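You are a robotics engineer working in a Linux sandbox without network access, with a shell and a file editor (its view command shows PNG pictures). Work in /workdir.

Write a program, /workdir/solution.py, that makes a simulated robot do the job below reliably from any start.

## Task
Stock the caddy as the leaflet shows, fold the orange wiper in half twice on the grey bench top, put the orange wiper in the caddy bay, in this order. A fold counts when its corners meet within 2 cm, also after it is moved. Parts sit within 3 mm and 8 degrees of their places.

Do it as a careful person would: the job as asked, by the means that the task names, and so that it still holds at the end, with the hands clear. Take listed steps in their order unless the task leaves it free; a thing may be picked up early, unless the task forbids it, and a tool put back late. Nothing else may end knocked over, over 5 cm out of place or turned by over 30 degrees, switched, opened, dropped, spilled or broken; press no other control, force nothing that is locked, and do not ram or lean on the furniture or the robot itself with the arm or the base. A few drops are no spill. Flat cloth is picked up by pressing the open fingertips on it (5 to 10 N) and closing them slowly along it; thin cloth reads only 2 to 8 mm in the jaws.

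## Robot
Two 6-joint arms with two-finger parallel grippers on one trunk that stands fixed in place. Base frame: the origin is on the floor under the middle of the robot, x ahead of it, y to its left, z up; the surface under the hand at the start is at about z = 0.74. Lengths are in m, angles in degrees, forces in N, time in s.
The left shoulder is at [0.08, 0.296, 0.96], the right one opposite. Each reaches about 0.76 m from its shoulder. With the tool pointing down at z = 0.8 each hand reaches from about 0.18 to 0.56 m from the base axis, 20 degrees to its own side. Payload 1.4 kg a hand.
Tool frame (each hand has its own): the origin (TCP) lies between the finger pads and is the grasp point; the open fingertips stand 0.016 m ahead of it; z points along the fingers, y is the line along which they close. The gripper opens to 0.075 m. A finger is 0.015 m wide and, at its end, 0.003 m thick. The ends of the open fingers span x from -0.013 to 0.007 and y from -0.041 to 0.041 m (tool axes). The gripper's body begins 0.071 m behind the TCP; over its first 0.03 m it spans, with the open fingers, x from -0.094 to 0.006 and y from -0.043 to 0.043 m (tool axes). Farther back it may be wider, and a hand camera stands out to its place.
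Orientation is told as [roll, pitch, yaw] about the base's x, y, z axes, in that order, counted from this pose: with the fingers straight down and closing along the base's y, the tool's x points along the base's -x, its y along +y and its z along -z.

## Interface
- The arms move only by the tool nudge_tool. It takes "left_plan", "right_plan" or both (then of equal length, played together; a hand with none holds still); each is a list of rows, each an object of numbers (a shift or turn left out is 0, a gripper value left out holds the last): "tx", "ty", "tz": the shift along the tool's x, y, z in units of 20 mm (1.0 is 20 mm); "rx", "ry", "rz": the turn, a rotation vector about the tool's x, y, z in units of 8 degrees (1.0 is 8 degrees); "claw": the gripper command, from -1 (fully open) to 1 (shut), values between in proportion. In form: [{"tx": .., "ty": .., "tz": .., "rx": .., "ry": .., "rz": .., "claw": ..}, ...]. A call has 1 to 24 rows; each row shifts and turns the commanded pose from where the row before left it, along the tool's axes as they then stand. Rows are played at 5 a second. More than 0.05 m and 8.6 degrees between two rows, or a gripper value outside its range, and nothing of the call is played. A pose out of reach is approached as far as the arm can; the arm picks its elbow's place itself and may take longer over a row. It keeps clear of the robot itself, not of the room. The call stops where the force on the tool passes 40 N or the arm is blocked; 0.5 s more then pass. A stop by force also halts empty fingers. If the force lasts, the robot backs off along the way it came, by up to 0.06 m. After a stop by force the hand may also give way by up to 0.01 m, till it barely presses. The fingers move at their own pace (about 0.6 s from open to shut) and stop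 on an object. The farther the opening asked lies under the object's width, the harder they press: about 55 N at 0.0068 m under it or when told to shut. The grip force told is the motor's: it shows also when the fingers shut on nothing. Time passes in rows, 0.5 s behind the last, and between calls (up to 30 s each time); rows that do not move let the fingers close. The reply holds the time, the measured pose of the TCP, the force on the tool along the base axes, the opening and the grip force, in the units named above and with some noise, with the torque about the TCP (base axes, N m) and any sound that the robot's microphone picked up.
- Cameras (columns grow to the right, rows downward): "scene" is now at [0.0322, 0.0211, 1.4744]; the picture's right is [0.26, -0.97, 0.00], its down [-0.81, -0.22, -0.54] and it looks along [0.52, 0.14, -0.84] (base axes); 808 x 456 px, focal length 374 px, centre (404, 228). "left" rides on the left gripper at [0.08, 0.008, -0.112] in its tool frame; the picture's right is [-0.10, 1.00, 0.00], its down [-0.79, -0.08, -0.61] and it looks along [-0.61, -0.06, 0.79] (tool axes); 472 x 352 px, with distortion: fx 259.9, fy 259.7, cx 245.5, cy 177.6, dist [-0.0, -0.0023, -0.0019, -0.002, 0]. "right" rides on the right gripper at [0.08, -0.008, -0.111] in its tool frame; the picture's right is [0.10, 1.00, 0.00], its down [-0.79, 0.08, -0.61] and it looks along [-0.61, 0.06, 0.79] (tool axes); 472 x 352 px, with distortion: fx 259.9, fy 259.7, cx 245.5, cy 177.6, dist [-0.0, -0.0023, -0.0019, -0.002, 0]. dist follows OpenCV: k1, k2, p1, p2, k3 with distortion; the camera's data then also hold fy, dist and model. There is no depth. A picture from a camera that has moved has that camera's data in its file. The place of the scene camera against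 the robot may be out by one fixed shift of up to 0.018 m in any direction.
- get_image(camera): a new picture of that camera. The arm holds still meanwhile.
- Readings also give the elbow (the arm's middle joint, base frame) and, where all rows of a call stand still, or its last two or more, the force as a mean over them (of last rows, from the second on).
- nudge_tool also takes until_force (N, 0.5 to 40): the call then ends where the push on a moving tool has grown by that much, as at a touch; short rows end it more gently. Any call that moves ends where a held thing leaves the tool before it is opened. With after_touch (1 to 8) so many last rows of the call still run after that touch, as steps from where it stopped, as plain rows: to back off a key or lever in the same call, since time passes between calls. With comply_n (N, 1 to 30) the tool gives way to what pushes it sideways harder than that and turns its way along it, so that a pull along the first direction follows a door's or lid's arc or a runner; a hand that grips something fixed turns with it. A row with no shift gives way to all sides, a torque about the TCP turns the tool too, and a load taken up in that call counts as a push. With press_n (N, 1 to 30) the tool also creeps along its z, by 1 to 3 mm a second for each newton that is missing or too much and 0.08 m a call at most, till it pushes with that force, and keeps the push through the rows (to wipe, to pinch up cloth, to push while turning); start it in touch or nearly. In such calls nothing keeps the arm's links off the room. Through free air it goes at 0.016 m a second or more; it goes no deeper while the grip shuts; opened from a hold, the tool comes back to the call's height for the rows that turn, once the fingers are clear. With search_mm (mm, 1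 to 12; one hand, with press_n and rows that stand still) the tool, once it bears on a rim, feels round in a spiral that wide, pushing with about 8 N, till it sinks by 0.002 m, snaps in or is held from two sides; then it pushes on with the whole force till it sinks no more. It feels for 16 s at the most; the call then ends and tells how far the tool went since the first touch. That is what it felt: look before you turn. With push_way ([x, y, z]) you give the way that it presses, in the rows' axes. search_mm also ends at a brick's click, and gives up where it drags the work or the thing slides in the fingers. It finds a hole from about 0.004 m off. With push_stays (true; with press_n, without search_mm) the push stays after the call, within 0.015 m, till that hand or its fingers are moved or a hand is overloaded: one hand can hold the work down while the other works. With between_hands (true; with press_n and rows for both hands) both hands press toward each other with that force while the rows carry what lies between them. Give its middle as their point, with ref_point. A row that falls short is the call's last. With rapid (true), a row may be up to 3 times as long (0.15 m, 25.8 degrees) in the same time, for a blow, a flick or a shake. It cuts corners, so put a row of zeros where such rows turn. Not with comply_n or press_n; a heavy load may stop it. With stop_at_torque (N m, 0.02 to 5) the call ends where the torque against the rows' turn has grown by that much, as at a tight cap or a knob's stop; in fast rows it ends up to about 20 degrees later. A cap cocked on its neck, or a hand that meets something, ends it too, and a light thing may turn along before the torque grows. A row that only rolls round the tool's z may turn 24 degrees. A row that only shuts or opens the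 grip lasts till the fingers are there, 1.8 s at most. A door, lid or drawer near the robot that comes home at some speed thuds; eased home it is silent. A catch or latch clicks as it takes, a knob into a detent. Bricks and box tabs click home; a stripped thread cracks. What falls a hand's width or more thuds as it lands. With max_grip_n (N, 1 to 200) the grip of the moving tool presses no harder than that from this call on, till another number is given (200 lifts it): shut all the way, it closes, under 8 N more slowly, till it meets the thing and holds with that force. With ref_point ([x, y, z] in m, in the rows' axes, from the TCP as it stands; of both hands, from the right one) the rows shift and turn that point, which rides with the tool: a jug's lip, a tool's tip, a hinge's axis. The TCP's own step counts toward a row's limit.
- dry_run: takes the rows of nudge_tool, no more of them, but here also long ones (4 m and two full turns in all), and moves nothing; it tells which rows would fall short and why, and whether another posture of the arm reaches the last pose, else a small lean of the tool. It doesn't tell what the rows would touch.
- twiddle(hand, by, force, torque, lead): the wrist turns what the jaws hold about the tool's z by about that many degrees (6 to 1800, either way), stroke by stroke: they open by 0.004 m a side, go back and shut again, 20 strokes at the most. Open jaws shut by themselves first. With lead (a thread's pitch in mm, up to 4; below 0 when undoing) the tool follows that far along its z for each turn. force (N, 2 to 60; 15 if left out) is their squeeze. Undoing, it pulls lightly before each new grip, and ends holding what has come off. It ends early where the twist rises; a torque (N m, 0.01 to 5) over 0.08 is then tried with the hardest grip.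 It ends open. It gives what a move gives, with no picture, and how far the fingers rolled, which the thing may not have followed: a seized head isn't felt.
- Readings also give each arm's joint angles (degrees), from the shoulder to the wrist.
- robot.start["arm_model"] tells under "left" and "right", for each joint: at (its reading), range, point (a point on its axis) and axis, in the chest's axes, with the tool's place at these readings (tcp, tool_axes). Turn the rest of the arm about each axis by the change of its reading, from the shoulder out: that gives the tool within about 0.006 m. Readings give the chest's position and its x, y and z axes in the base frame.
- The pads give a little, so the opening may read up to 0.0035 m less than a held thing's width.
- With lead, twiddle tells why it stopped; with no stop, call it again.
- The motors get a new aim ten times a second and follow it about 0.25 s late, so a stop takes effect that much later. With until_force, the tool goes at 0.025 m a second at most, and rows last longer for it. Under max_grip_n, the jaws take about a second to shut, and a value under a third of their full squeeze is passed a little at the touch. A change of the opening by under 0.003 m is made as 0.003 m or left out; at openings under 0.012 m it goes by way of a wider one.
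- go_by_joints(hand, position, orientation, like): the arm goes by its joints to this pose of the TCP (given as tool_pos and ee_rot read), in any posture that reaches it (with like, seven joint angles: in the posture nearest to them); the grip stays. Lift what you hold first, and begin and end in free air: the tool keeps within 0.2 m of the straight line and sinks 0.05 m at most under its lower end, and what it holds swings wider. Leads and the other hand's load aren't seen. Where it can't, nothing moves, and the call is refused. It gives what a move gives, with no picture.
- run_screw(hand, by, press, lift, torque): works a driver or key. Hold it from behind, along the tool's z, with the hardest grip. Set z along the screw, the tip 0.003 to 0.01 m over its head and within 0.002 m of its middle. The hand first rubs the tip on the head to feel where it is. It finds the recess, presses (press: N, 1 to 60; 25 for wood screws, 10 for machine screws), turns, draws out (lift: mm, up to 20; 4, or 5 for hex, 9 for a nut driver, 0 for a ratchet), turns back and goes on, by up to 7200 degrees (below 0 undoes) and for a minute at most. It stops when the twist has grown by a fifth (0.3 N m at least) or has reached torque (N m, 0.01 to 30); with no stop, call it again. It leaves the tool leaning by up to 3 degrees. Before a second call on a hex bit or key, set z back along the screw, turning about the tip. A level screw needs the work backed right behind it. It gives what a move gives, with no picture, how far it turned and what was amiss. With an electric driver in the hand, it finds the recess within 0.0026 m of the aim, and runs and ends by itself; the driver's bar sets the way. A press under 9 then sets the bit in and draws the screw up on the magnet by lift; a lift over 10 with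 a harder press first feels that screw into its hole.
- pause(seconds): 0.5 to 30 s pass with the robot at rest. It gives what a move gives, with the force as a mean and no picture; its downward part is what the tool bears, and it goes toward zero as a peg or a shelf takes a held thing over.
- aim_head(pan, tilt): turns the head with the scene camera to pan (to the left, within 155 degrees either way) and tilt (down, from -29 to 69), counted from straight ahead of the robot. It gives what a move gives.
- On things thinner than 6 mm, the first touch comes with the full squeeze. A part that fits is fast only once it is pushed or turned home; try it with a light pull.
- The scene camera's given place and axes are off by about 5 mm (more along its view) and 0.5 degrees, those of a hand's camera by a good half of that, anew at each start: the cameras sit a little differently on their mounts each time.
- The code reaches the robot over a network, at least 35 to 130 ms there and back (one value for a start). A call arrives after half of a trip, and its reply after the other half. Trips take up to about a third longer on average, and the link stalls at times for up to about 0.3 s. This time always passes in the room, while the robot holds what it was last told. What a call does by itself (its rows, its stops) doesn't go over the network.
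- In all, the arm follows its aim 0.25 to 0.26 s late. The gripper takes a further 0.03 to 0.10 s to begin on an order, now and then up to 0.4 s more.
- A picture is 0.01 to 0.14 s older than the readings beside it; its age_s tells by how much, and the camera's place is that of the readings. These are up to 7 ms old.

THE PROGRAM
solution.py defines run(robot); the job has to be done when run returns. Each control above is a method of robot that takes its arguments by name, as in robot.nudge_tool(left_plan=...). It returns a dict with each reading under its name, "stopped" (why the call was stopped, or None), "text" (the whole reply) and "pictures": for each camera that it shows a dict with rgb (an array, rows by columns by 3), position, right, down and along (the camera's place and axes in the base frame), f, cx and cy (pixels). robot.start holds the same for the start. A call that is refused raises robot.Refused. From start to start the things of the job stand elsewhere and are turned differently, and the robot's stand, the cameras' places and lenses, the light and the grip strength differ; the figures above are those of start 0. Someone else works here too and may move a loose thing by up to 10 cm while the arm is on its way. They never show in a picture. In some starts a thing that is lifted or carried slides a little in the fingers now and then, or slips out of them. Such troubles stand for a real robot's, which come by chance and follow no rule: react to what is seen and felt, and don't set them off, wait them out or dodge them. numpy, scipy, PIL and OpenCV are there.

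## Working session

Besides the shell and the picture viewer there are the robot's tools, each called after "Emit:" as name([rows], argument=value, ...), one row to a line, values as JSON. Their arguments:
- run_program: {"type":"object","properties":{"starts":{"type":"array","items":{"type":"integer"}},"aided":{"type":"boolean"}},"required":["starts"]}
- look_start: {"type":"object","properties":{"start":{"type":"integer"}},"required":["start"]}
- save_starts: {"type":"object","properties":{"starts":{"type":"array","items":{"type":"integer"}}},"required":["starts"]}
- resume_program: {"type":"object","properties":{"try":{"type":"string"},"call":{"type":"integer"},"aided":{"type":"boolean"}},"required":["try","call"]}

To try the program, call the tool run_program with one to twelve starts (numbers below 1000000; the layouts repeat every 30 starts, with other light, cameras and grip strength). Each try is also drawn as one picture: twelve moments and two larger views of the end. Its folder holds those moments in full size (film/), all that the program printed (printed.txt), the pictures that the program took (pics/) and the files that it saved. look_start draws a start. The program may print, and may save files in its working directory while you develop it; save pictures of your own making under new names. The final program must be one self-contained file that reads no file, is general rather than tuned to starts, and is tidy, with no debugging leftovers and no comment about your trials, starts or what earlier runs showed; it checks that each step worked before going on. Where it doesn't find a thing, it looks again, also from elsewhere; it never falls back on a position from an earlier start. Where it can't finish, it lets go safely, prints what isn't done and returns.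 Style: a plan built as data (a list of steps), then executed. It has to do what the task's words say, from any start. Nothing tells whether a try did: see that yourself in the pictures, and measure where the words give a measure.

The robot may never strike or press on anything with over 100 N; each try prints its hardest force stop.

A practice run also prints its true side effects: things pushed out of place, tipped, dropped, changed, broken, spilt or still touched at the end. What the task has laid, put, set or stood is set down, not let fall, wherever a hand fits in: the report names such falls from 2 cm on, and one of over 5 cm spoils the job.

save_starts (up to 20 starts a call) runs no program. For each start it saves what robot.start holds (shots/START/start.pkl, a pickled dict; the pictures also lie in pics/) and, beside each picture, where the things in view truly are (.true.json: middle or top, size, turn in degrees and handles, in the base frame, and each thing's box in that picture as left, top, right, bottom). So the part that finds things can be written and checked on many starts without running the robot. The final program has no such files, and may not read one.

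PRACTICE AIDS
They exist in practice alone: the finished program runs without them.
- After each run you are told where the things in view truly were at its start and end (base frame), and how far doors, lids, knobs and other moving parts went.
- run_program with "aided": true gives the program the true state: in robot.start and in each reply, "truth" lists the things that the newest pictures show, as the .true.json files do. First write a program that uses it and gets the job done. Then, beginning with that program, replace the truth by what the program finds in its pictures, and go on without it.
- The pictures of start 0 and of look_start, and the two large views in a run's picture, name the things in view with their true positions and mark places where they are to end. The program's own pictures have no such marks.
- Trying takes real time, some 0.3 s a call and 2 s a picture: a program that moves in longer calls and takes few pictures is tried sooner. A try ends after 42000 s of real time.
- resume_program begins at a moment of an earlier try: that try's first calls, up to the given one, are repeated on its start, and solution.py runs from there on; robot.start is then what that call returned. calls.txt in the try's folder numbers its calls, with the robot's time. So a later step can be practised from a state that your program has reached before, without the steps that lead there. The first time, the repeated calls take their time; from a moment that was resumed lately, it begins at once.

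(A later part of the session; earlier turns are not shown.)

View /workdir/view/v.png

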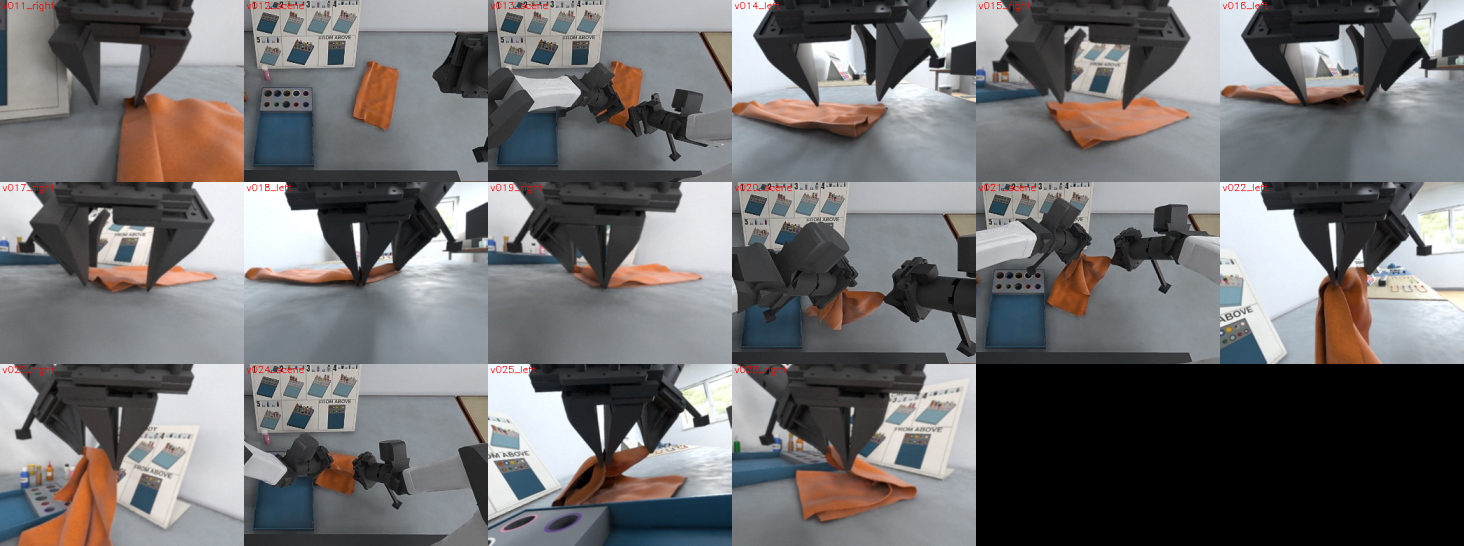

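```bash
cd /workdir/dev; wc -l src/*; cat src/66_folding.py
```

```text
  107 src/00_head.py
  300 src/10_arm.py
  115 src/20_view.py
  131 src/25_things.py
  280 src/30_deck.py
  201 src/35_parts.py
  167 src/40_room.py
  133 src/60_wiper.py
  231 src/62_handling.py
  120 src/64_spreading.py
  143 src/66_folding.py
 1928 total
# ---------------------------------------------------------------- folding the wiper

HALF_SIDE = WIPER_SIDE / 2
PLEAT_INSET = 0.028
# Gathering a corner: how far along its diagonal, the jaws' opening, the hand's angle to the hem.
GATHER, GATHER_OPENING, GATHER_ANGLE = 0.022, 0.066, np.radians(37)
# Where a gathered corner passes while folding: how far ahead of the corner to fold onto, and how high.
HANGING = 0.10, 0.29
DRAWING = (0.095, 0.255), (0.065, 0.225), (0.025, 0.195), (-0.03, 0.18), (-0.085, 0.18)
TURNING = (-0.11, 0.162), (-0.135, 0.137), (-0.135, 0.122), (-0.105, 0.105), (-0.075, 0.08), (-0.045, 0.05)
LANDING = (-0.02, 0.032), (0, 0.018)


@dataclass
class Hem:
    """An edge of the wiper: for each hand a corner, and there the ways along the edge and into the cloth."""

    corners: dict
    ways: dict

    @classmethod
    def straight(cls, corners, inward):
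        along = unit(at_height(corners["right"] - corners["left"], 0))
        inward = unit(inward - along * (inward @ along))
        return cls(corners, {hand: np.array([along * side, inward]) for hand, side in SIDE.items()})

    @property
    def middle(self):
        return np.mean(list(self.corners.values()), 0)

    @property
    def inward(self):
        return unit(sum(ways[1] for ways in self.ways.values()))

    def astride(self, hand, up=0.0, angle=GATHER_ANGLE):
        """The pinch that gathers all plies of a corner."""
        facing, way = [[np.cos(angle), np.sin(angle)], [np.sin(angle), -np.cos(angle)]] @ self.ways[hand]
        return Pinch(at_height(self.corners[hand] + GATHER * unit(self.ways[hand].sum(0)), BENCH_Z + up), way, GATHER_OPENING, facing=facing)

    def pinches(self, up=0.0):
        return {hand: [self.astride(hand, up)] for hand in SIDE}

    def track(self, stations):
        return {hand: [self.astride(hand, up).place - ahead * self.inward for ahead, up in stations] for hand in SIDE}

    def seen_in(self, views, within, hands=SIDE):
        """The hem with those corners that pictures show, and the hands whose corners these are."""
        corners, ways, shown = dict(self.corners), dict(self.ways), []
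        for hand, expected in ((hand, self.ways[hand]) for hand in hands):
            seen = corners_seen(views, corners[hand], expected.sum(0), within)
            if seen:
                turn = heading_of(sum(unit(corner.ways.sum(0)) for corner in seen)) - heading_of(expected.sum(0))
                corners[hand] = np.median([corner.point for corner in seen], 0)
                ways[hand] = carry(turn_about_z(turn), expected)
                shown.append(hand)
        dbg('hem', corners, shown)  #dbg
        return Hem(corners, ways), shown

    def target_in(self, views, within):
        """The hem as pictures show it, straight and of its usual length; a hidden corner goes by the other."""
        seen, shown = self.seen_in(views, within)
        if not shown:
            raise Trouble("the corners to fold onto are not seen")
        along = unit(seen.corners["right"] - seen.corners["left"]) if shown[1:] else seen.ways[shown[0]][0] * SIDE[shown[0]]
        half = along * np.linalg.norm(self.corners["right"] - self.corners["left"]) / 2
        middle = np.mean([seen.corners[hand] + SIDE[hand] * half for hand in shown], 0)
        return Hem.straight({hand: middle - side * half for hand, side in SIDE.items()}, self.inward)


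def take_hem(rig, room, hem):
    """Gather both corners of a hem."""
    holds = choose_holds(room, hem.pinches())
    hover_over(rig, room, holds, 0.04)
    if len(hem.seen_in(rig.look_round(), 0.018)[1]) < 2:
        dbg("a corner of the wiper is not where it was")
    close_on(rig, holds)


def fold_in_half(rig, room, hem, goal):
    """Lift the cloth by a hem, draw its lower half onto the bench up to a goal and lay the hem on it."""
    axes = {hand: hold.axes for hand, hold in choose_holds(room, goal.pinches(0.006)).items()}
    take_hem(rig, room, hem)
    carry_wiper(rig, room, {hand: track[0] for hand, track in goal.track([HANGING]).items()}, axes)
    rig.look('scene'); W('hanging')  #dbg
    lead_wiper(rig, room, goal.track(DRAWING), axes)
    goal = goal.target_in(rig.look_round(), 0.10)
    W('top')  #dbg
    lead_wiper(rig, room, goal.track(TURNING), axes)
    with suppress(Trouble):
        goal = goal.target_in(rig.look_round(), 0.04)
    holds = choose_holds(room, goal.pinches(3 * PLY))
    lead_wiper(rig, room, goal.track(LANDING), {hand: hold.axes for hand, hold in holds.items()}, step=0.015)
    set_down(rig, holds)
    park(rig, room)
    return goal


def folding_end(room, with_crease):
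    """Where the near end of the folded wiper leaves the hands most room, also along its long crease if asked."""
    ends, costs = [], []
    for heading, back, aside in product((-10, -20, -30), (0, 0.02, 0.04), (0.02, 0.05, 0.085, 0.12)):
        across = HALF_SIDE * level(heading - 90)
        corner = np.array([max(room.front + 0.03, 0.315) + back - across[0], working_corner(room)[1] - aside, WIPER_Z])
        ends.append(Hem.straight({"left": corner, "right": corner + across}, level(heading)))
        costs.append(best_holds(room, ends[-1].pinches())[1] + 50 * (back + aside))
        if with_crease:
            places = {hand: corner + (HALF_SIDE - side * (HALF_SIDE - PLEAT_INSET)) * level(heading) for hand, side in SIDE.items()}
            costs[-1] += best_holds(room, {hand: [Pinch(place, unit(across))] for hand, place in places.items()})[1]
    dbg('end', np.round(costs), ends[np.argmin(costs)].corners)  #dbg
    return ends[np.argmin(costs)]


def fold_first(rig, room, outline):
    """Lift the flat cloth by the middles of its side edges and lay it out doubled, its crease toward the caddy."""
    near, far = hem_toward(outline, 180), hem_toward(outline, 0)
    edges = {hand: np.array([near.corners[hand], far.corners[other(hand)]]) for hand in SIDE}
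    crease = Hem.straight({hand: edge.mean(0) for hand, edge in edges.items()}, -near.inward)
    end = folding_end(room, True)
    across, ahead = end.ways["left"]
    motion = taking(crease.middle, heading_of(across) - heading_of(crease.inward), end.corners["left"] + HALF_SIDE * ahead + PLY * UP)
    holds = holds_for_move(room, {hand: Pinch(crease.corners[hand] + PLEAT_INSET * along, inward)
                                  for hand, (along, inward) in crease.ways.items()}, dict.fromkeys(SIDE, motion))
    hover_over(rig, room, holds, 0.08)
    for hand, edge in edges.items():
        view = rig.look(hand)
        seen = [corners_seen([view], end, outline.middle - end, 0.02) for end in edge]
        if all(seen):
            off = (seen[0][0].point + seen[1][0].point) / 2 - edge.mean(0)
            dbg('off', hand, off)  #dbg
            holds[hand] = holds[hand].moved(pose_of(off))
    holds = close_on(rig, holds)
    pinches = {hand: hold.pinch.moved(pose_of(-across * PLEAT_OPENING / 2) @ motion) for hand, hold in holds.items()}
    lay_out(rig, room, choose_holds(room, {hand: [replace(pinch, draw=PLEAT_OPENING / 2)] for hand, pinch in pinches.items()}), -across, 0.135)


def hem_toward(outline, heading):
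    """The side of a four-cornered outline that faces a heading, for hands that come from there."""
    return Hem.straight({hand: outline.frame[(outline.frame @ level(heading - 45 * side)).argmax()] for hand, side in SIDE.items()},
                        -level(heading))


def fold_second(rig, room, outline):
    fold_in_half(rig, room, hem_toward(outline, 165), folding_end(room, False))
```

```bash
cd /workdir/dev; cat src/62_handling.py
```

```text
# ---------------------------------------------------------------- handling the wiper

PLEAT_OPENING = 0.040
PLY, EMPTY = 0.002, 0.0005


@dataclass
class Pinch:
    """A grip on flat cloth: the place between the open fingertips and the way from the first to the second.

    Fingertips that stand on the cloth draw its top ply into a pleat; on the bench astride a corner they
    gather all plies. The second finger stays put over the last stretch, twice as long as draw.
    facing, if given, tells which way round the hand has to stand.
    """

    place: np.ndarray
    way: np.ndarray
    opening: float = PLEAT_OPENING
    draw: float = 0.0
    facing: np.ndarray = None
    cost: float = 0.0

    def at(self, opening):
        return self.place + self.way * max(self.draw - opening / 2, 0)

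    def moved(self, motion):
        turn = motion[:3, :3]
        return replace(self, place=carry(motion, self.place), way=turn @ self.way,
                       facing=None if self.facing is None else turn @ self.facing)


@dataclass
class Hold:
    """A pinch and the hand's heading and lean for it."""

    pinch: Pinch
    heading: float
    lean: float
    cost: float = 0.0

    @property
    def axes(self):
        return tool_axes(self.heading, self.lean)

    def pose(self, opening=FULL_OPENING):
        return at_tip(self.pinch.at(opening), self.axes)

    def moved(self, motion):
        return replace(self, pinch=self.pinch.moved(motion), heading=self.heading + heading_of(motion[:3, 0]))


def taking(start, turn, end):
    """The level motion that takes one point to another and turns about it."""
    return pose_of(end) @ turn_about_z(turn) @ pose_of(-start)


def tips(rig, hands=SIDE):
    return {hand: tip_of(rig.arms[hand].pose) for hand in hands}


def holds_for(room, hand, pinch):
    """The ways in which a hand can take a pinch, the cheapest first."""
    radial = heading_of(pinch.place - arm_root(hand))
    holds = [Hold(replace(pinch, facing=level(heading)), heading, lean,
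                  pinch.cost + (lean / 25) ** 2 + (wrapped(heading - radial) / 70) ** 4)
             for heading in heading_of(pinch.way) + np.array([-90, 90]) for lean in range(-20, 56, 5)
             if pinch.facing is None or pinch.facing @ level(heading) > 0]
    poses = np.array([[hold.pose(), shifted(hold.pose(), 0.04 * UP), hold.pose(0)] for hold in holds])
    points, axes = poses[..., :3, 3], poses[..., :3, :3]
    fits = in_reach(hand, points, axes, spare=0.015, room=7).all(1)
    gaps = [room.clearance(arm_balls(hand, points[:, k], axes[:, k], opening))
            for k, opening in enumerate((pinch.opening, pinch.opening, 0))]
    crowded = crowding(np.min(gaps, 0), 0.015)
    return sorted((replace(hold, cost=hold.cost + more) for hold, fit, more in zip(holds, fits, crowded)
                   if fit and more < 100), key=lambda hold: hold.cost)


def best_holds(room, pinches):
    """The cheapest holds, out of several pinches for each hand, that keep the arms apart; and their cost."""
    options = [sorted((hold for pinch in some for hold in holds_for(room, hand, pinch)), key=lambda hold: hold.cost)[:40]
               for hand, some in pinches.items()]
    options = [[(hold, balls_at(hand, hold.pose(0), hold.pinch.opening - 2 * hold.pinch.draw)) for hold in some]
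               for hand, some in zip(pinches, options)]
    best, least = None, 200
    for holds, balls in (zip(*each) for each in product(*options)):
        cost = sum(hold.cost for hold in holds)
        if cost < least and len(holds) == 2:
            cost += crowding(balls_apart(*balls) - 0.012, 0.025)
        if cost < least:
            best, least = dict(zip(pinches, holds)), cost
    return best, least


def choose_holds(room, pinches):
    holds, cost = best_holds(room, pinches)
    if holds is None:
        raise Trouble("the hands cannot take the wiper where it lies")
    dbg('chosen', round(cost, 1), [(round(h.heading), h.lean, h.pinch.place[:2]) for h in holds.values()])  #dbg
    return holds


def holds_for_move(room, pinches, motions):
    """Holds for a pinch in each hand, standing so that the hands can also undo them after their motions."""
    ways_round = [{hand: replace(pinch, facing=sign * np.cross(pinch.way, UP)) for (hand, pinch), sign in zip(pinches.items(), signs)}
                  for signs in product((1, -1), repeat=2)]
    costs = [(best_holds(room, {hand: [pinch] for hand, pinch in faced.items()})[1],
              best_holds(room, {hand: [pinch.moved(motions[hand])] for hand, pinch in faced.items()})[1]) for faced in ways_round]
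    dbg('ways round', [[round(heading_of(p.facing)) for p in f.values()] for f in ways_round], np.round(costs, 1).tolist())  #dbg
    faced = ways_round[np.argmin(np.sum(costs, 1))]
    choose_holds(room, {hand: [pinch.moved(motions[hand])] for hand, pinch in faced.items()})
    return choose_holds(room, {hand: [pinch] for hand, pinch in faced.items()})


def hover_over(rig, room, holds, height):
    travel(rig, room, {hand: shifted(hold.pose(), height * UP) for hand, hold in holds.items()},
           jaws={hand: hold.pinch.opening for hand, hold in holds.items()})


def touch_down(rig, poses, weights):
    """Bring fingertips straight down until they press with their weights; returns how far off they are."""
    rig.settle({hand: shifted(pose, 0.009 * UP) for hand, pose in poses.items()}, within=0.002, step=0.02)
    rig.press({hand: [shifted(pose, z * UP) for z in (0.006, 0.003, 0.001, 0, 0)] for hand, pose in poses.items()},
              {hand: [-share * weights[hand] * UP for share in (0, 0, 0, 0.5, 1)] for hand in poses})
    misses = {hand: tips(rig)[hand] - tip_of(pose) for hand, pose in poses.items()}
    dbg('touch', {hand: (np.round(1e3 * misses[hand], 1), rig.arms[hand].force) for hand in poses})  #dbg
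    return {hand: np.clip(miss, (-0.01, -0.01, -0.004), (0.01, 0.01, 0.03)) for hand, miss in misses.items()}


def lift_off(rig, weights, height=0.025):
    """Take the weights off the fingertips before they rise, so that they do not skid."""
    rises = (0, 0, 0, 0.002, 0.005, 0.01, height)
    rig.press({hand: [shifted(rig.arms[hand].pose, rise * UP) for rise in rises] for hand in weights},
              {hand: [-share * weight * UP for share in (0.6, 0.3, 0, 0, 0, 0, 0)] for hand, weight in weights.items()})


def close_on(rig, holds, lift=0.025):
    """Press the fingertips on the cloth and close them along it; returns the holds as they came about."""
    weights = {hand: 7.0 if hold.pinch.place[2] > BENCH_Z + PLY / 2 else 4.5 for hand, hold in holds.items()}
    misses = touch_down(rig, {hand: hold.pose() for hand, hold in holds.items()}, weights)
    [rig.look(hand) for hand in holds]  #dbg
    for _ in range(3):
        count = int(max(rig.arms[hand].opening for hand in holds) / 0.0035) + 1
        openings = {hand: line(rig.arms[hand].opening, 0, count) for hand in holds}
        ways = {hand: [shifted(hold.pose(each), misses[hand]) for each in openings[hand]]
                for hand, hold in holds.items()}
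        forces = {hand: [weights[hand] * ((each < 2 * hold.pinch.draw + 0.004) * min(0.55, 30 * each) * hold.pinch.way - UP)
                         for each in openings[hand]] for hand, hold in holds.items()}
        if not rig.press(ways, forces, openings, rest=2):
            break
    [rig.look(hand) for hand in holds]; dbg('closed', [rig.arms[hand].opening for hand in holds]); W('closed')  #dbg
    rig.shift(dict.fromkeys(holds, lift * UP), step=lift / 1.9)
    if min(rig.arms[hand].opening for hand in holds) < EMPTY:
        raise Trouble("the fingers did not catch the wiper")
    return {hand: hold.moved(pose_of(at_height(misses[hand], 0))) for hand, hold in holds.items()}


def set_down(rig, holds, weight=1.0):
    """Set held cloth down and open the fingers the way that they closed, so that it springs flat."""
    weights = dict.fromkeys(holds, weight)
    touch_down(rig, {hand: hold.pose(0) for hand, hold in holds.items()}, weights)
    [rig.look(hand) for hand in holds]; FE('placed')  #dbg
    openings = dict.fromkeys(holds, line(0.003, PLEAT_OPENING, 9))
    ways = {hand: [shifted(rig.arms[hand].pose, hold.pinch.at(each) - hold.pinch.at(0)) for each in openings[hand]]
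            for hand, hold in holds.items()}
    rig.press(ways, {hand: [-weight * UP] * 9 for hand in holds}, openings, rest=2)
    [rig.look(hand) for hand in holds]; FE('opened')  #dbg
    lift_off(rig, weights, 0.04)


def lead_wiper(rig, room, tracks, ends, shares=None, step=0.025, **options):
    """Lead fingertips along equally long lists of points while the hands turn toward end axes."""
    wishes = {}
    for hand, track in tracks.items():
        start = rig.arms[hand].pose
        end = at_tip(track[-1], ends[hand])
        shares = line(0, 1, len(track)) if shares is None else shares
        wishes[hand] = [at_tip(point, turning(hand, start, end, share)) for point, share in zip(track, shares)]
    follow(rig, room, wishes, step=step, **options)
    if any(rig.arms[hand].opening < EMPTY for hand in tracks):
        raise Trouble("the wiper slipped out of the fingers")


def line(start, end, count):
    return np.linspace(start, end, count + 1)[1:]


def carry_wiper(rig, room, tops, axes):
    """Lift the held cloth and bring the fingertips to their tops, turning it on the way."""
    starts = tips(rig, tops)
    first, last = (np.mean(list(each.values()), 0) for each in (starts, tops))
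    shares = line(0, 1, 10)
    late, early = np.clip(1.6 * shares - 0.6, 0, 1), np.minimum(2 * shares, 1)
    across, up = (late, early) if last[2] > first[2] + 0.05 else (shares, shares**3)
    middles = first + (last - first) * np.c_[across, across, up]
    tracks = {}
    for hand in tops:
        out, goal = starts[hand] - first, tops[hand] - last
        turns = heading_of(out) + wrapped(heading_of(goal) - heading_of(out)) * across
        spans = line(np.linalg.norm(out[:2]), np.linalg.norm(goal[:2]), len(shares))
        tracks[hand] = middles + level(turns) * spans[:, None] + shares[:, None] * goal[2] * UP
    lead_wiper(rig, room, tracks, axes, across, step=0.03, rest=3)


def stretch(rig, longest):
    """Move the right hand away from the left until the cloth is taut; returns how far apart they are."""
    left, right = rig.arms["left"], rig.arms["right"]
    way = unit(np.subtract(*tips(rig).values()))
    for _ in range(12):
        span = np.linalg.norm(np.subtract(*tips(rig).values()))
        dbg('span', round(span, 4), round((right.force - left.force) @ way, 1))  #dbg
        if (right.force - left.force) @ way > 3.5 or span > longest:
            break
        rig.shift({"right": -0.015 * way}, step=0.008, rest=2)
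    return span


def park(rig, room, hands=SIDE):
    travel(rig, room, {hand: park_pose(hand) for hand in hands})




def let_go(rig, room):
    """Bring held cloth down to the bench, open the hands and take them out of the way."""
    holding = {hand: tip for hand, tip in tips(rig).items() if EMPTY < rig.arms[hand].opening < 0.012 and tip[2] > WIPER_Z + 0.035}
    with suppress(Trouble):
        if holding:
            lead_wiper(rig, room, {hand: line(tip, at_height(tip, WIPER_Z + 0.02), 4) for hand, tip in holding.items()},
                       {hand: rig.arms[hand].pose[:3, :3] for hand in holding})
    rig.shift(dict.fromkeys(SIDE, 0.003 * UP), jaws=dict.fromkeys(SIDE, PLEAT_OPENING), rest=2)
    park(rig, room)
```

```bash
cd /workdir/dev; cat src/00_head.py src/10_arm.py
```

```text
"""Stock the press care caddy, fold the orange wiper twice and lay it in the caddy's bay.

Lengths are in metres and angles in degrees unless a name says otherwise. A pose is a
4 x 4 matrix in the base frame. The arms' readings are some degrees off, so the program
first fits their errors to pictures of the caddy's deck and then works in corrected poses.
"""

from contextlib import suppress
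from dataclasses import dataclass, field, replace
from functools import cached_property
from itertools import permutations, product

import cv2
import numpy as np
from scipy import ndimage
from scipy.optimize import least_squares
from scipy.spatial.distance import cdist
from scipy.spatial.transform import Rotation

BENCH_Z = 0.74
UP = np.array([0.0, 0.0, 1.0])


class Trouble(Exception):
    """A step could not be done."""


# ---------------------------------------------------------------- poses


def pose_of(point, axes=np.eye(3)):
    pose = np.eye(4)
    pose[:3, :3], pose[:3, 3] = axes, point
    return pose


def small_motion(six):
    """The pose given by a shift and a rotation vector in radians."""
    return pose_of(six[:3], Rotation.from_rotvec(six[3:6]).as_matrix())


def turn_about_z(angle):
    return small_motion([0, 0, 0, 0, 0, np.radians(angle)])


def six_of(pose):
    return np.r_[pose[:3, 3], Rotation.from_matrix(pose[:3, :3]).as_rotvec()]


def between(start, end):
    """The end pose as seen from the start pose."""
    return np.linalg.solve(start, end)


def carry(pose, points):
    return np.asarray(points) @ pose[:3, :3].T + pose[:3, 3]


def shifted(pose, by):
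    return pose_of(pose[:3, 3] + by, pose[:3, :3])


def blend(start, end, share):
    turn = Rotation.from_matrix(start[:3, :3].T @ end[:3, :3]).as_rotvec()
    axes = start[:3, :3] @ Rotation.from_rotvec(turn * share).as_matrix()
    return pose_of(start[:3, 3] + share * (end[:3, 3] - start[:3, 3]), axes)


def gap(start, end):
    """Distance and angle between two poses."""
    six = six_of(between(start, end))
    return np.linalg.norm(six[:3]), np.degrees(np.linalg.norm(six[3:]))


def unit(vector):
    vector = np.asarray(vector, float)
    return vector / np.maximum(np.linalg.norm(vector, axis=-1, keepdims=True), 1e-12)


def level(heading):
    """The level unit vector with this heading."""
    angle = np.radians(heading)
    return np.stack([np.cos(angle), np.sin(angle), 0 * angle], -1)


def heading_of(vector):
    return np.degrees(np.arctan2(vector[..., 1], vector[..., 0]))


def wrapped(angle):
    return (angle + 180) % 360 - 180


def at_height(point, z):
    return np.array([point[0], point[1], z])


def tool_axes(heading, lean, roll=0.0):
    """Axes of a tool whose fingers lean from straight down toward a heading."""
    angles = np.stack(np.broadcast_arrays(roll, -np.asarray(lean), heading), -1)
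    return Rotation.from_euler("xyz", angles, degrees=True).as_matrix() * [-1, 1, -1]


def tool_pose(point, heading, lean, roll=0.0):
    return pose_of(point, tool_axes(heading, lean, roll))


# ---------------------------------------------------------------- the arms

SIDE = {"left": 1.0, "right": -1.0}
SHOULDER_OUT, UPPER_ARM, FOREARM, WRIST, HAND, TCP_ASIDE = 0.02, 0.264, 0.2522, 0.074, 0.1666, 0.044
FOREARM_BEND = np.radians(13.76)
JOINT_RANGE = np.array([[-148, 173], [-88, 118], [2, 175], [-88, 88], [2, 178], [-118, 118]], float)
PLAY = 0.16
# For each joint: the angle that its friction makes it trail by, and its stiffness in N m per radian.
FRICTION = np.array([0.22, 0.68, 0.52, 0.25, 0.24, 0.28])
STIFFNESS = np.array([80.0, 80.0, 80.0, 11.0, 11.0, 10.0])
FULL_OPENING = 0.075
FINGER_END = np.array([0.0, 0.0, 0.016])
CAMERA_PLACE = np.array([0.08, 0.0, -0.112])
# A finger from its tip up: z, the x of its sloping edge, its thickness.
FINGER_SHAPE = [(0.014, -0.010, 0.003), (0.005, -0.018, 0.004), (-0.005, -0.027, 0.005), (-0.015, -0.036, 0.007),
                (-0.027, -0.047, 0.012), (-0.040, -0.060, 0.017), (-0.057, -0.090, 0.023)]


def arm_root(hand):
    return np.array([0.06, 0.3 * SIDE[hand], 0.96])


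def solve_arm(hand, points, axes):
    """Joint angles for tool points and axes, and the length that the arm has to spare."""
    side = SIDE[hand]
    tool_x, tool_z = axes[..., :, 0], axes[..., :, 2]
    wrist = points - TCP_ASIDE * tool_x - HAND * tool_z - arm_root(hand)
    swing = heading_of(wrist)
    out, across = level(swing), level(swing + 90)
    pitch = np.arctan2((tool_z * out).sum(-1), tool_z[..., 2] + 0 * swing) % (2 * np.pi)
    far = (wrist * out).sum(-1) - WRIST * np.sin(pitch) - SHOULDER_OUT
    high = wrist[..., 2] - WRIST * np.cos(pitch)
    span = np.hypot(far, high)
    bend = np.arccos(np.clip((span**2 - UPPER_ARM**2 - FOREARM**2) / (2 * UPPER_ARM * FOREARM), -1, 1))
    shoulder = np.arctan2(far, high) - np.arctan2(FOREARM * np.sin(bend), UPPER_ARM + FOREARM * np.cos(bend))
    elbow = bend + FOREARM_BEND
    rest_x = np.cos(pitch)[..., None] * out - np.sin(pitch)[..., None] * UP
    twist = np.arctan2((np.cross(rest_x, tool_x) * tool_z).sum(-1), (rest_x * tool_x).sum(-1))
    sideways = np.pi / 2 + side * np.arcsin(np.clip((tool_z * across).sum(-1), -1, 1))
    angles = [-side * np.radians(swing), shoulder, elbow, pitch - shoulder - elbow, sideways, -side * twist]
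    return np.degrees(np.stack(angles, -1)), UPPER_ARM + FOREARM - span


def in_reach(hand, points, axes, spare=0.012, room=4.0):
    angles, left_over = solve_arm(hand, points, axes)
    inside = (angles > JOINT_RANGE[:, 0] + room) & (angles < JOINT_RANGE[:, 1] - room)
    return inside.all(-1) & (left_over > spare)


def joints_at(hand, pose):
    return solve_arm(hand, pose[:3, 3], pose[:3, :3])[0]


def arm_points(hand, angles):
    """The shoulder, the elbow and the two wrist points at these joint angles."""
    out = level(-SIDE[hand] * angles[..., :1])
    pitches = np.cumsum(np.radians(angles[..., 1:4]), -1) - [0, FOREARM_BEND, 0]
    links = (np.sin(pitches)[..., None] * out + np.cos(pitches)[..., None] * UP) * [[UPPER_ARM], [FOREARM], [WRIST]]
    return np.cumsum(np.concatenate([arm_root(hand) + SHOULDER_OUT * out, links], -2), -2)


def pose_at(hand, angles):
    side = SIDE[hand]
    points = arm_points(hand, angles)
    sideways, twist = np.radians(angles[4:])
    along, across = unit(points[3] - points[2]), level(90 - side * angles[0])
    tool_z = np.sin(sideways) * along - side * np.cos(sideways) * across
    rest_x = np.cross(across, along)
    tool_x = np.cos(twist) * rest_x - side * np.sin(twist) * np.cross(tool_z, rest_x)
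    axes = np.stack([tool_x, np.cross(tool_z, tool_x), tool_z], 1)
    return pose_of(points[3] + HAND * tool_z + TCP_ASIDE * tool_x, axes)


def hand_balls(hand, opening):
    """Balls that fill the hand, in the tool's frame: rows of x, y, z and radius."""
    balls = []
    for z, far_x, thick in FINGER_SHAPE:
        for x in np.linspace(0.007 - thick / 2, far_x + thick / 2, 2 + int((0.007 - far_x) / 0.014)):
            balls += [(x, side * (opening + thick) / 2, z, thick / 2) for side in (-1, 1)]
    balls += [(x, y, -0.076, 0.014) for x in (-0.082, -0.044, -0.006) for y in (-0.034, -0.011, 0.011, 0.034)]
    balls += [(-TCP_ASIDE, 0, z, 0.032) for z in (-0.11, -0.14, -0.17)]
    balls += [(x, 0.004 * SIDE[hand], -0.118, 0.008) for x in (0.005, 0.025, 0.045, 0.06)]
    return np.array(balls + [(0.084, 0.008 * SIDE[hand], -0.117, 0.019)])


def lowest_of(pose):
    """The height of the open hand's lowest point."""
    balls = hand_balls("left", FULL_OPENING)
    return (carry(pose, balls[:, :3])[:, 2] - balls[:, 3]).min()


def reading_error(hand, read, errors, slack=0.0):
    """The motion that takes a pose as read to the real one.

    errors holds six joint offsets and the small motion by which the arm's root is off; slack is
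    where the first joint stands in its play. The other joints sag under the arm's weight.
    """
    angles = joints_at(hand, read)
    points = arm_points(hand, angles)
    out = (points - points[0]) @ level(-SIDE[hand] * angles[0])
    sag = [slack, 0.45 * out[1:].sum(), 0, 3.8 * (out[3] - out[2]), -0.2 * np.tanh((angles[4] - 90) / 15), 0]
    root = pose_of(arm_root(hand))
    real = root @ small_motion(errors[6:]) @ between(root, pose_at(hand, angles + errors[:6] + sag))
    return real @ np.linalg.inv(pose_at(hand, angles))


def give_under(hand, angles, force):
    """By how much the joints give way when the fingertips press with a force."""
    tips = [carry(pose_at(hand, angles + turn), FINGER_END) for turn in np.r_[np.zeros((1, 6)), 0.01 * np.eye(6)]]
    return np.degrees((tips[1:] - tips[0]) @ force / np.radians(0.01) / STIFFNESS)


@dataclass
class Arm:
    """What is known of one arm: its readings, its fitted errors and how it is commanded.

    The command lies beyond the aimed joint angles by lag, which overcomes the joints' friction.
    """

    hand: str
    errors: np.ndarray = field(default_factory=lambda: np.zeros(12))
    camera_error: np.ndarray = field(default_factory=lambda: np.eye(4))
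    lag: np.ndarray = field(default_factory=lambda: np.zeros(6))
    aim: np.ndarray = None
    command: np.ndarray = None
    read: np.ndarray = None
    angles: np.ndarray = None
    force: np.ndarray = None
    opening: float = FULL_OPENING
    slack: float = 0.0

    def take(self, reply, way=()):
        """Take over the readings after the arm has come along a way of joint angles."""
        roll, pitch, yaw = reply[f"{self.hand}_ee_rot"]
        self.read = tool_pose(reply[f"{self.hand}_tool_pos"], yaw, -pitch, roll)
        angles = joints_at(self.hand, self.read)
        if self.angles is not None:
            between_ends = [each[0] for each in way if abs(each[0] - angles[0]) > 0.5]
            for change in np.diff([self.angles[0], *between_ends, angles[0]]):
                self.slack = np.clip(self.slack - change, -PLAY, PLAY)
        self.angles = angles
        self.force = np.array(reply.get(f"{self.hand}_mean force", reply[f"{self.hand}_contact_force"]))
        self.opening = reply[f"{self.hand}_opening"]

    def rebase(self, lag):
        """Reckon the command anew from the readings."""
        self.aim, self.lag = self.angles, lag
        self.command = pose_at(self.hand, self.angles + lag)

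    def steps(self, poses, forces):
        """For each pose as read: the aim, the lag and the command that presses with a force."""
        aim, lag = self.aim, self.lag
        for pose, force in zip(poses, forces):
            before, aim = aim, joints_at(self.hand, pose)
            lag = np.clip(lag + 10 * (aim - before), np.minimum(lag, -FRICTION), np.maximum(lag, FRICTION))
            give = 0 if force is None else give_under(self.hand, aim, force)
            yield aim, lag, pose_at(self.hand, aim + lag + give)

    def error_at(self, read):
        return reading_error(self.hand, read, self.errors, self.slack)

    def as_read(self, real):
        read = real
        for _ in range(3):
            read = np.linalg.solve(self.error_at(read), real)
        return read

    @property
    def pose(self):
        return self.error_at(self.read) @ self.read

    @property
    def point(self):
        return self.pose[:3, 3]


def claw_for(opening):
    return float(np.clip(1 - 2 * opening / FULL_OPENING, -1, 1))


def row_between(start, end):
    six = six_of(between(start, end))
    values = np.r_[six[:3] / 0.02, np.degrees(six[3:]) / 8]
    return dict(zip(("tx", "ty", "tz", "rx", "ry", "rz"), values.tolist()))


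def spread(starts, goals, step, turn):
    """Equally many evenly spaced poses for several hands, from their starts to their goals."""
    gaps = np.array([gap(start, goal) for start, goal in zip(starts, goals)])
    count = max(1, int(np.ceil((gaps / [step, turn]).max() - 1e-6)))
    return [[blend(start, goal, (k + 1) / count) for k in range(count)] for start, goal in zip(starts, goals)]


class Rig:
    """The robot, moved and read in corrected poses."""

    def __init__(self, robot):
        self.robot = robot
        self.arms = {hand: Arm(hand) for hand in SIDE}
        self.scene_error = np.eye(4)
        self.take(robot.start)
        for arm in self.arms.values():
            arm.rebase(arm.lag)

    def take(self, reply, ways=None):
        for hand, arm in self.arms.items():
            arm.take(reply, (ways or {}).get(hand, ()))
        return reply

    def play(self, ways, openings=None, forces=None, rest=0, **options):
        """Take hands through equally many poses as read; tells why it stopped, if it did.

        openings and forces hold, for some of the hands, one value for each pose.
        """
        openings, forces = openings or {}, forces or {}
        steps = {hand: list(self.arms[hand].steps(way, forces.get(hand, [None] * len(way)))) for hand, way in ways.items()}
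        plans, lasts = {hand: [] for hand in ways}, [self.arms[hand].command for hand in ways]
        for index, commands in enumerate(zip(*([command for _, _, command in each] for each in steps.values()))):
            for hand, last, poses in zip(ways, lasts, spread(lasts, commands, 0.049, 8.5)):
                jaws = {"claw": claw_for(openings[hand][index])} if hand in openings else {}
                plans[hand] += [{**row_between(*pair), **jaws} for pair in zip([last] + poses, poses)]
            lasts = commands
        before = {hand: self.arms[hand].angles for hand in ways}
        total = len(next(iter(plans.values()))) + rest
        for part in np.array_split(np.arange(total), -(-total // 24)):
            rows = {f"{hand}_plan": [(plan + [{}] * rest)[k] for k in part] for hand, plan in plans.items()}
            reply = self.robot.nudge_tool(**rows, **options)
            stopped = reply["stopped"] or ("out of reach" if "out of reach" in reply["text"] else None)
            if stopped:
                break
        self.take(reply, {hand: [aim for aim, _, _ in each] for hand, each in steps.items() if not stopped})
        for hand, each in steps.items():
            arm = self.arms[hand]
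            arm.aim, arm.lag, arm.command = each[-1]
            dbg_move(self, hand, reply, options)  #dbg
            if stopped:
                arm.rebase(np.zeros(6))
            elif hand not in forces:
                moved = (np.abs(arm.angles - before[hand]) > 0.1) & (np.abs(arm.lag) >= FRICTION)
                lag = np.clip(joints_at(hand, arm.command) - arm.angles, -1.6 * FRICTION, 1.6 * FRICTION)
                arm.rebase(lag + 0.25 * moved * (np.sign(arm.lag) * FRICTION - lag))
        return stopped

    def glide(self, ways, step=0.038, jaws=None, **options):
        """Take hands through equally many poses as read, in steps of a length; jaws tells their openings."""
        fine = {hand: [pose_at(hand, self.arms[hand].aim)] for hand in ways}
        for goals in zip(*ways.values()):
            for hand, poses in zip(ways, spread([each[-1] for each in fine.values()], goals, step, min(7.0, 400 * step))):
                fine[hand] += poses
        openings = {hand: [opening] * len(fine[hand]) for hand, opening in (jaws or {}).items()}
        return self.play({hand: poses[1:] for hand, poses in fine.items()}, openings, **options)

    def move(self, ways, **options):
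        return self.glide({hand: [self.arms[hand].as_read(pose) for pose in way] for hand, way in ways.items()},
                          **options)

    def shift(self, shifts, **options):
        return self.move({hand: [shifted(self.arms[hand].pose, by)] for hand, by in shifts.items()}, **options)

    def settle(self, poses, within=0.001, tries=3, **options):
        """Move hands to poses, and again where they have come to rest beside them."""
        for _ in range(tries):
            off = {hand: [pose] for hand, pose in poses.items()
                   if (np.array(gap(self.arms[hand].pose, pose)) > (within, 0.7)).any()}
            if off:
                halves = {hand: [blend(self.arms[hand].pose, way[0], 0.6)] + way for hand, way in off.items()}
                self.move(halves, **options)

    def press(self, ways, forces, openings=None, **options):
        """Take hands through poses in touch with something, one row each, while they press with forces."""
        return self.play({hand: [self.arms[hand].as_read(pose) for pose in way] for hand, way in ways.items()},
                         openings, forces, **options)

    def swing(self, goals, **options):
        """Take hands to poses by turning their joints evenly, never sinking below both ends."""
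        ways = {}
        for hand, goal in goals.items():
            arm = self.arms[hand]
            last = arm.as_read(goal)
            way = [pose_at(hand, arm.aim + share * (joints_at(hand, last) - arm.aim)) for share in (0.25, 0.5, 0.75)]
            floor = min(lowest_of(arm.read), lowest_of(last))
            ways[hand] = [shifted(pose, UP * max(0, floor - lowest_of(pose))) for pose in way] + [last]
        return self.glide(ways, **options)

    def look(self, camera):
        view = View(self.robot.get_image(camera=camera)["pictures"][camera])
        if camera == "scene":
            view.pose = view.given @ self.scene_error
        else:
            arm = self.arms[camera]
            view.read, view.slack, view.tool, view.opening = arm.read, arm.slack, arm.pose, arm.opening
            view.pose = arm.error_at(arm.read) @ view.given @ arm.camera_error
        view.arms_in_view = [balls_at(hand, arm.pose, arm.opening) for hand, arm in self.arms.items() if hand != camera]
        dbg_view(self, camera, view)  #dbg
        return view

    def look_round(self):
        return [self.look(camera) for camera in ("scene", *SIDE)]
```

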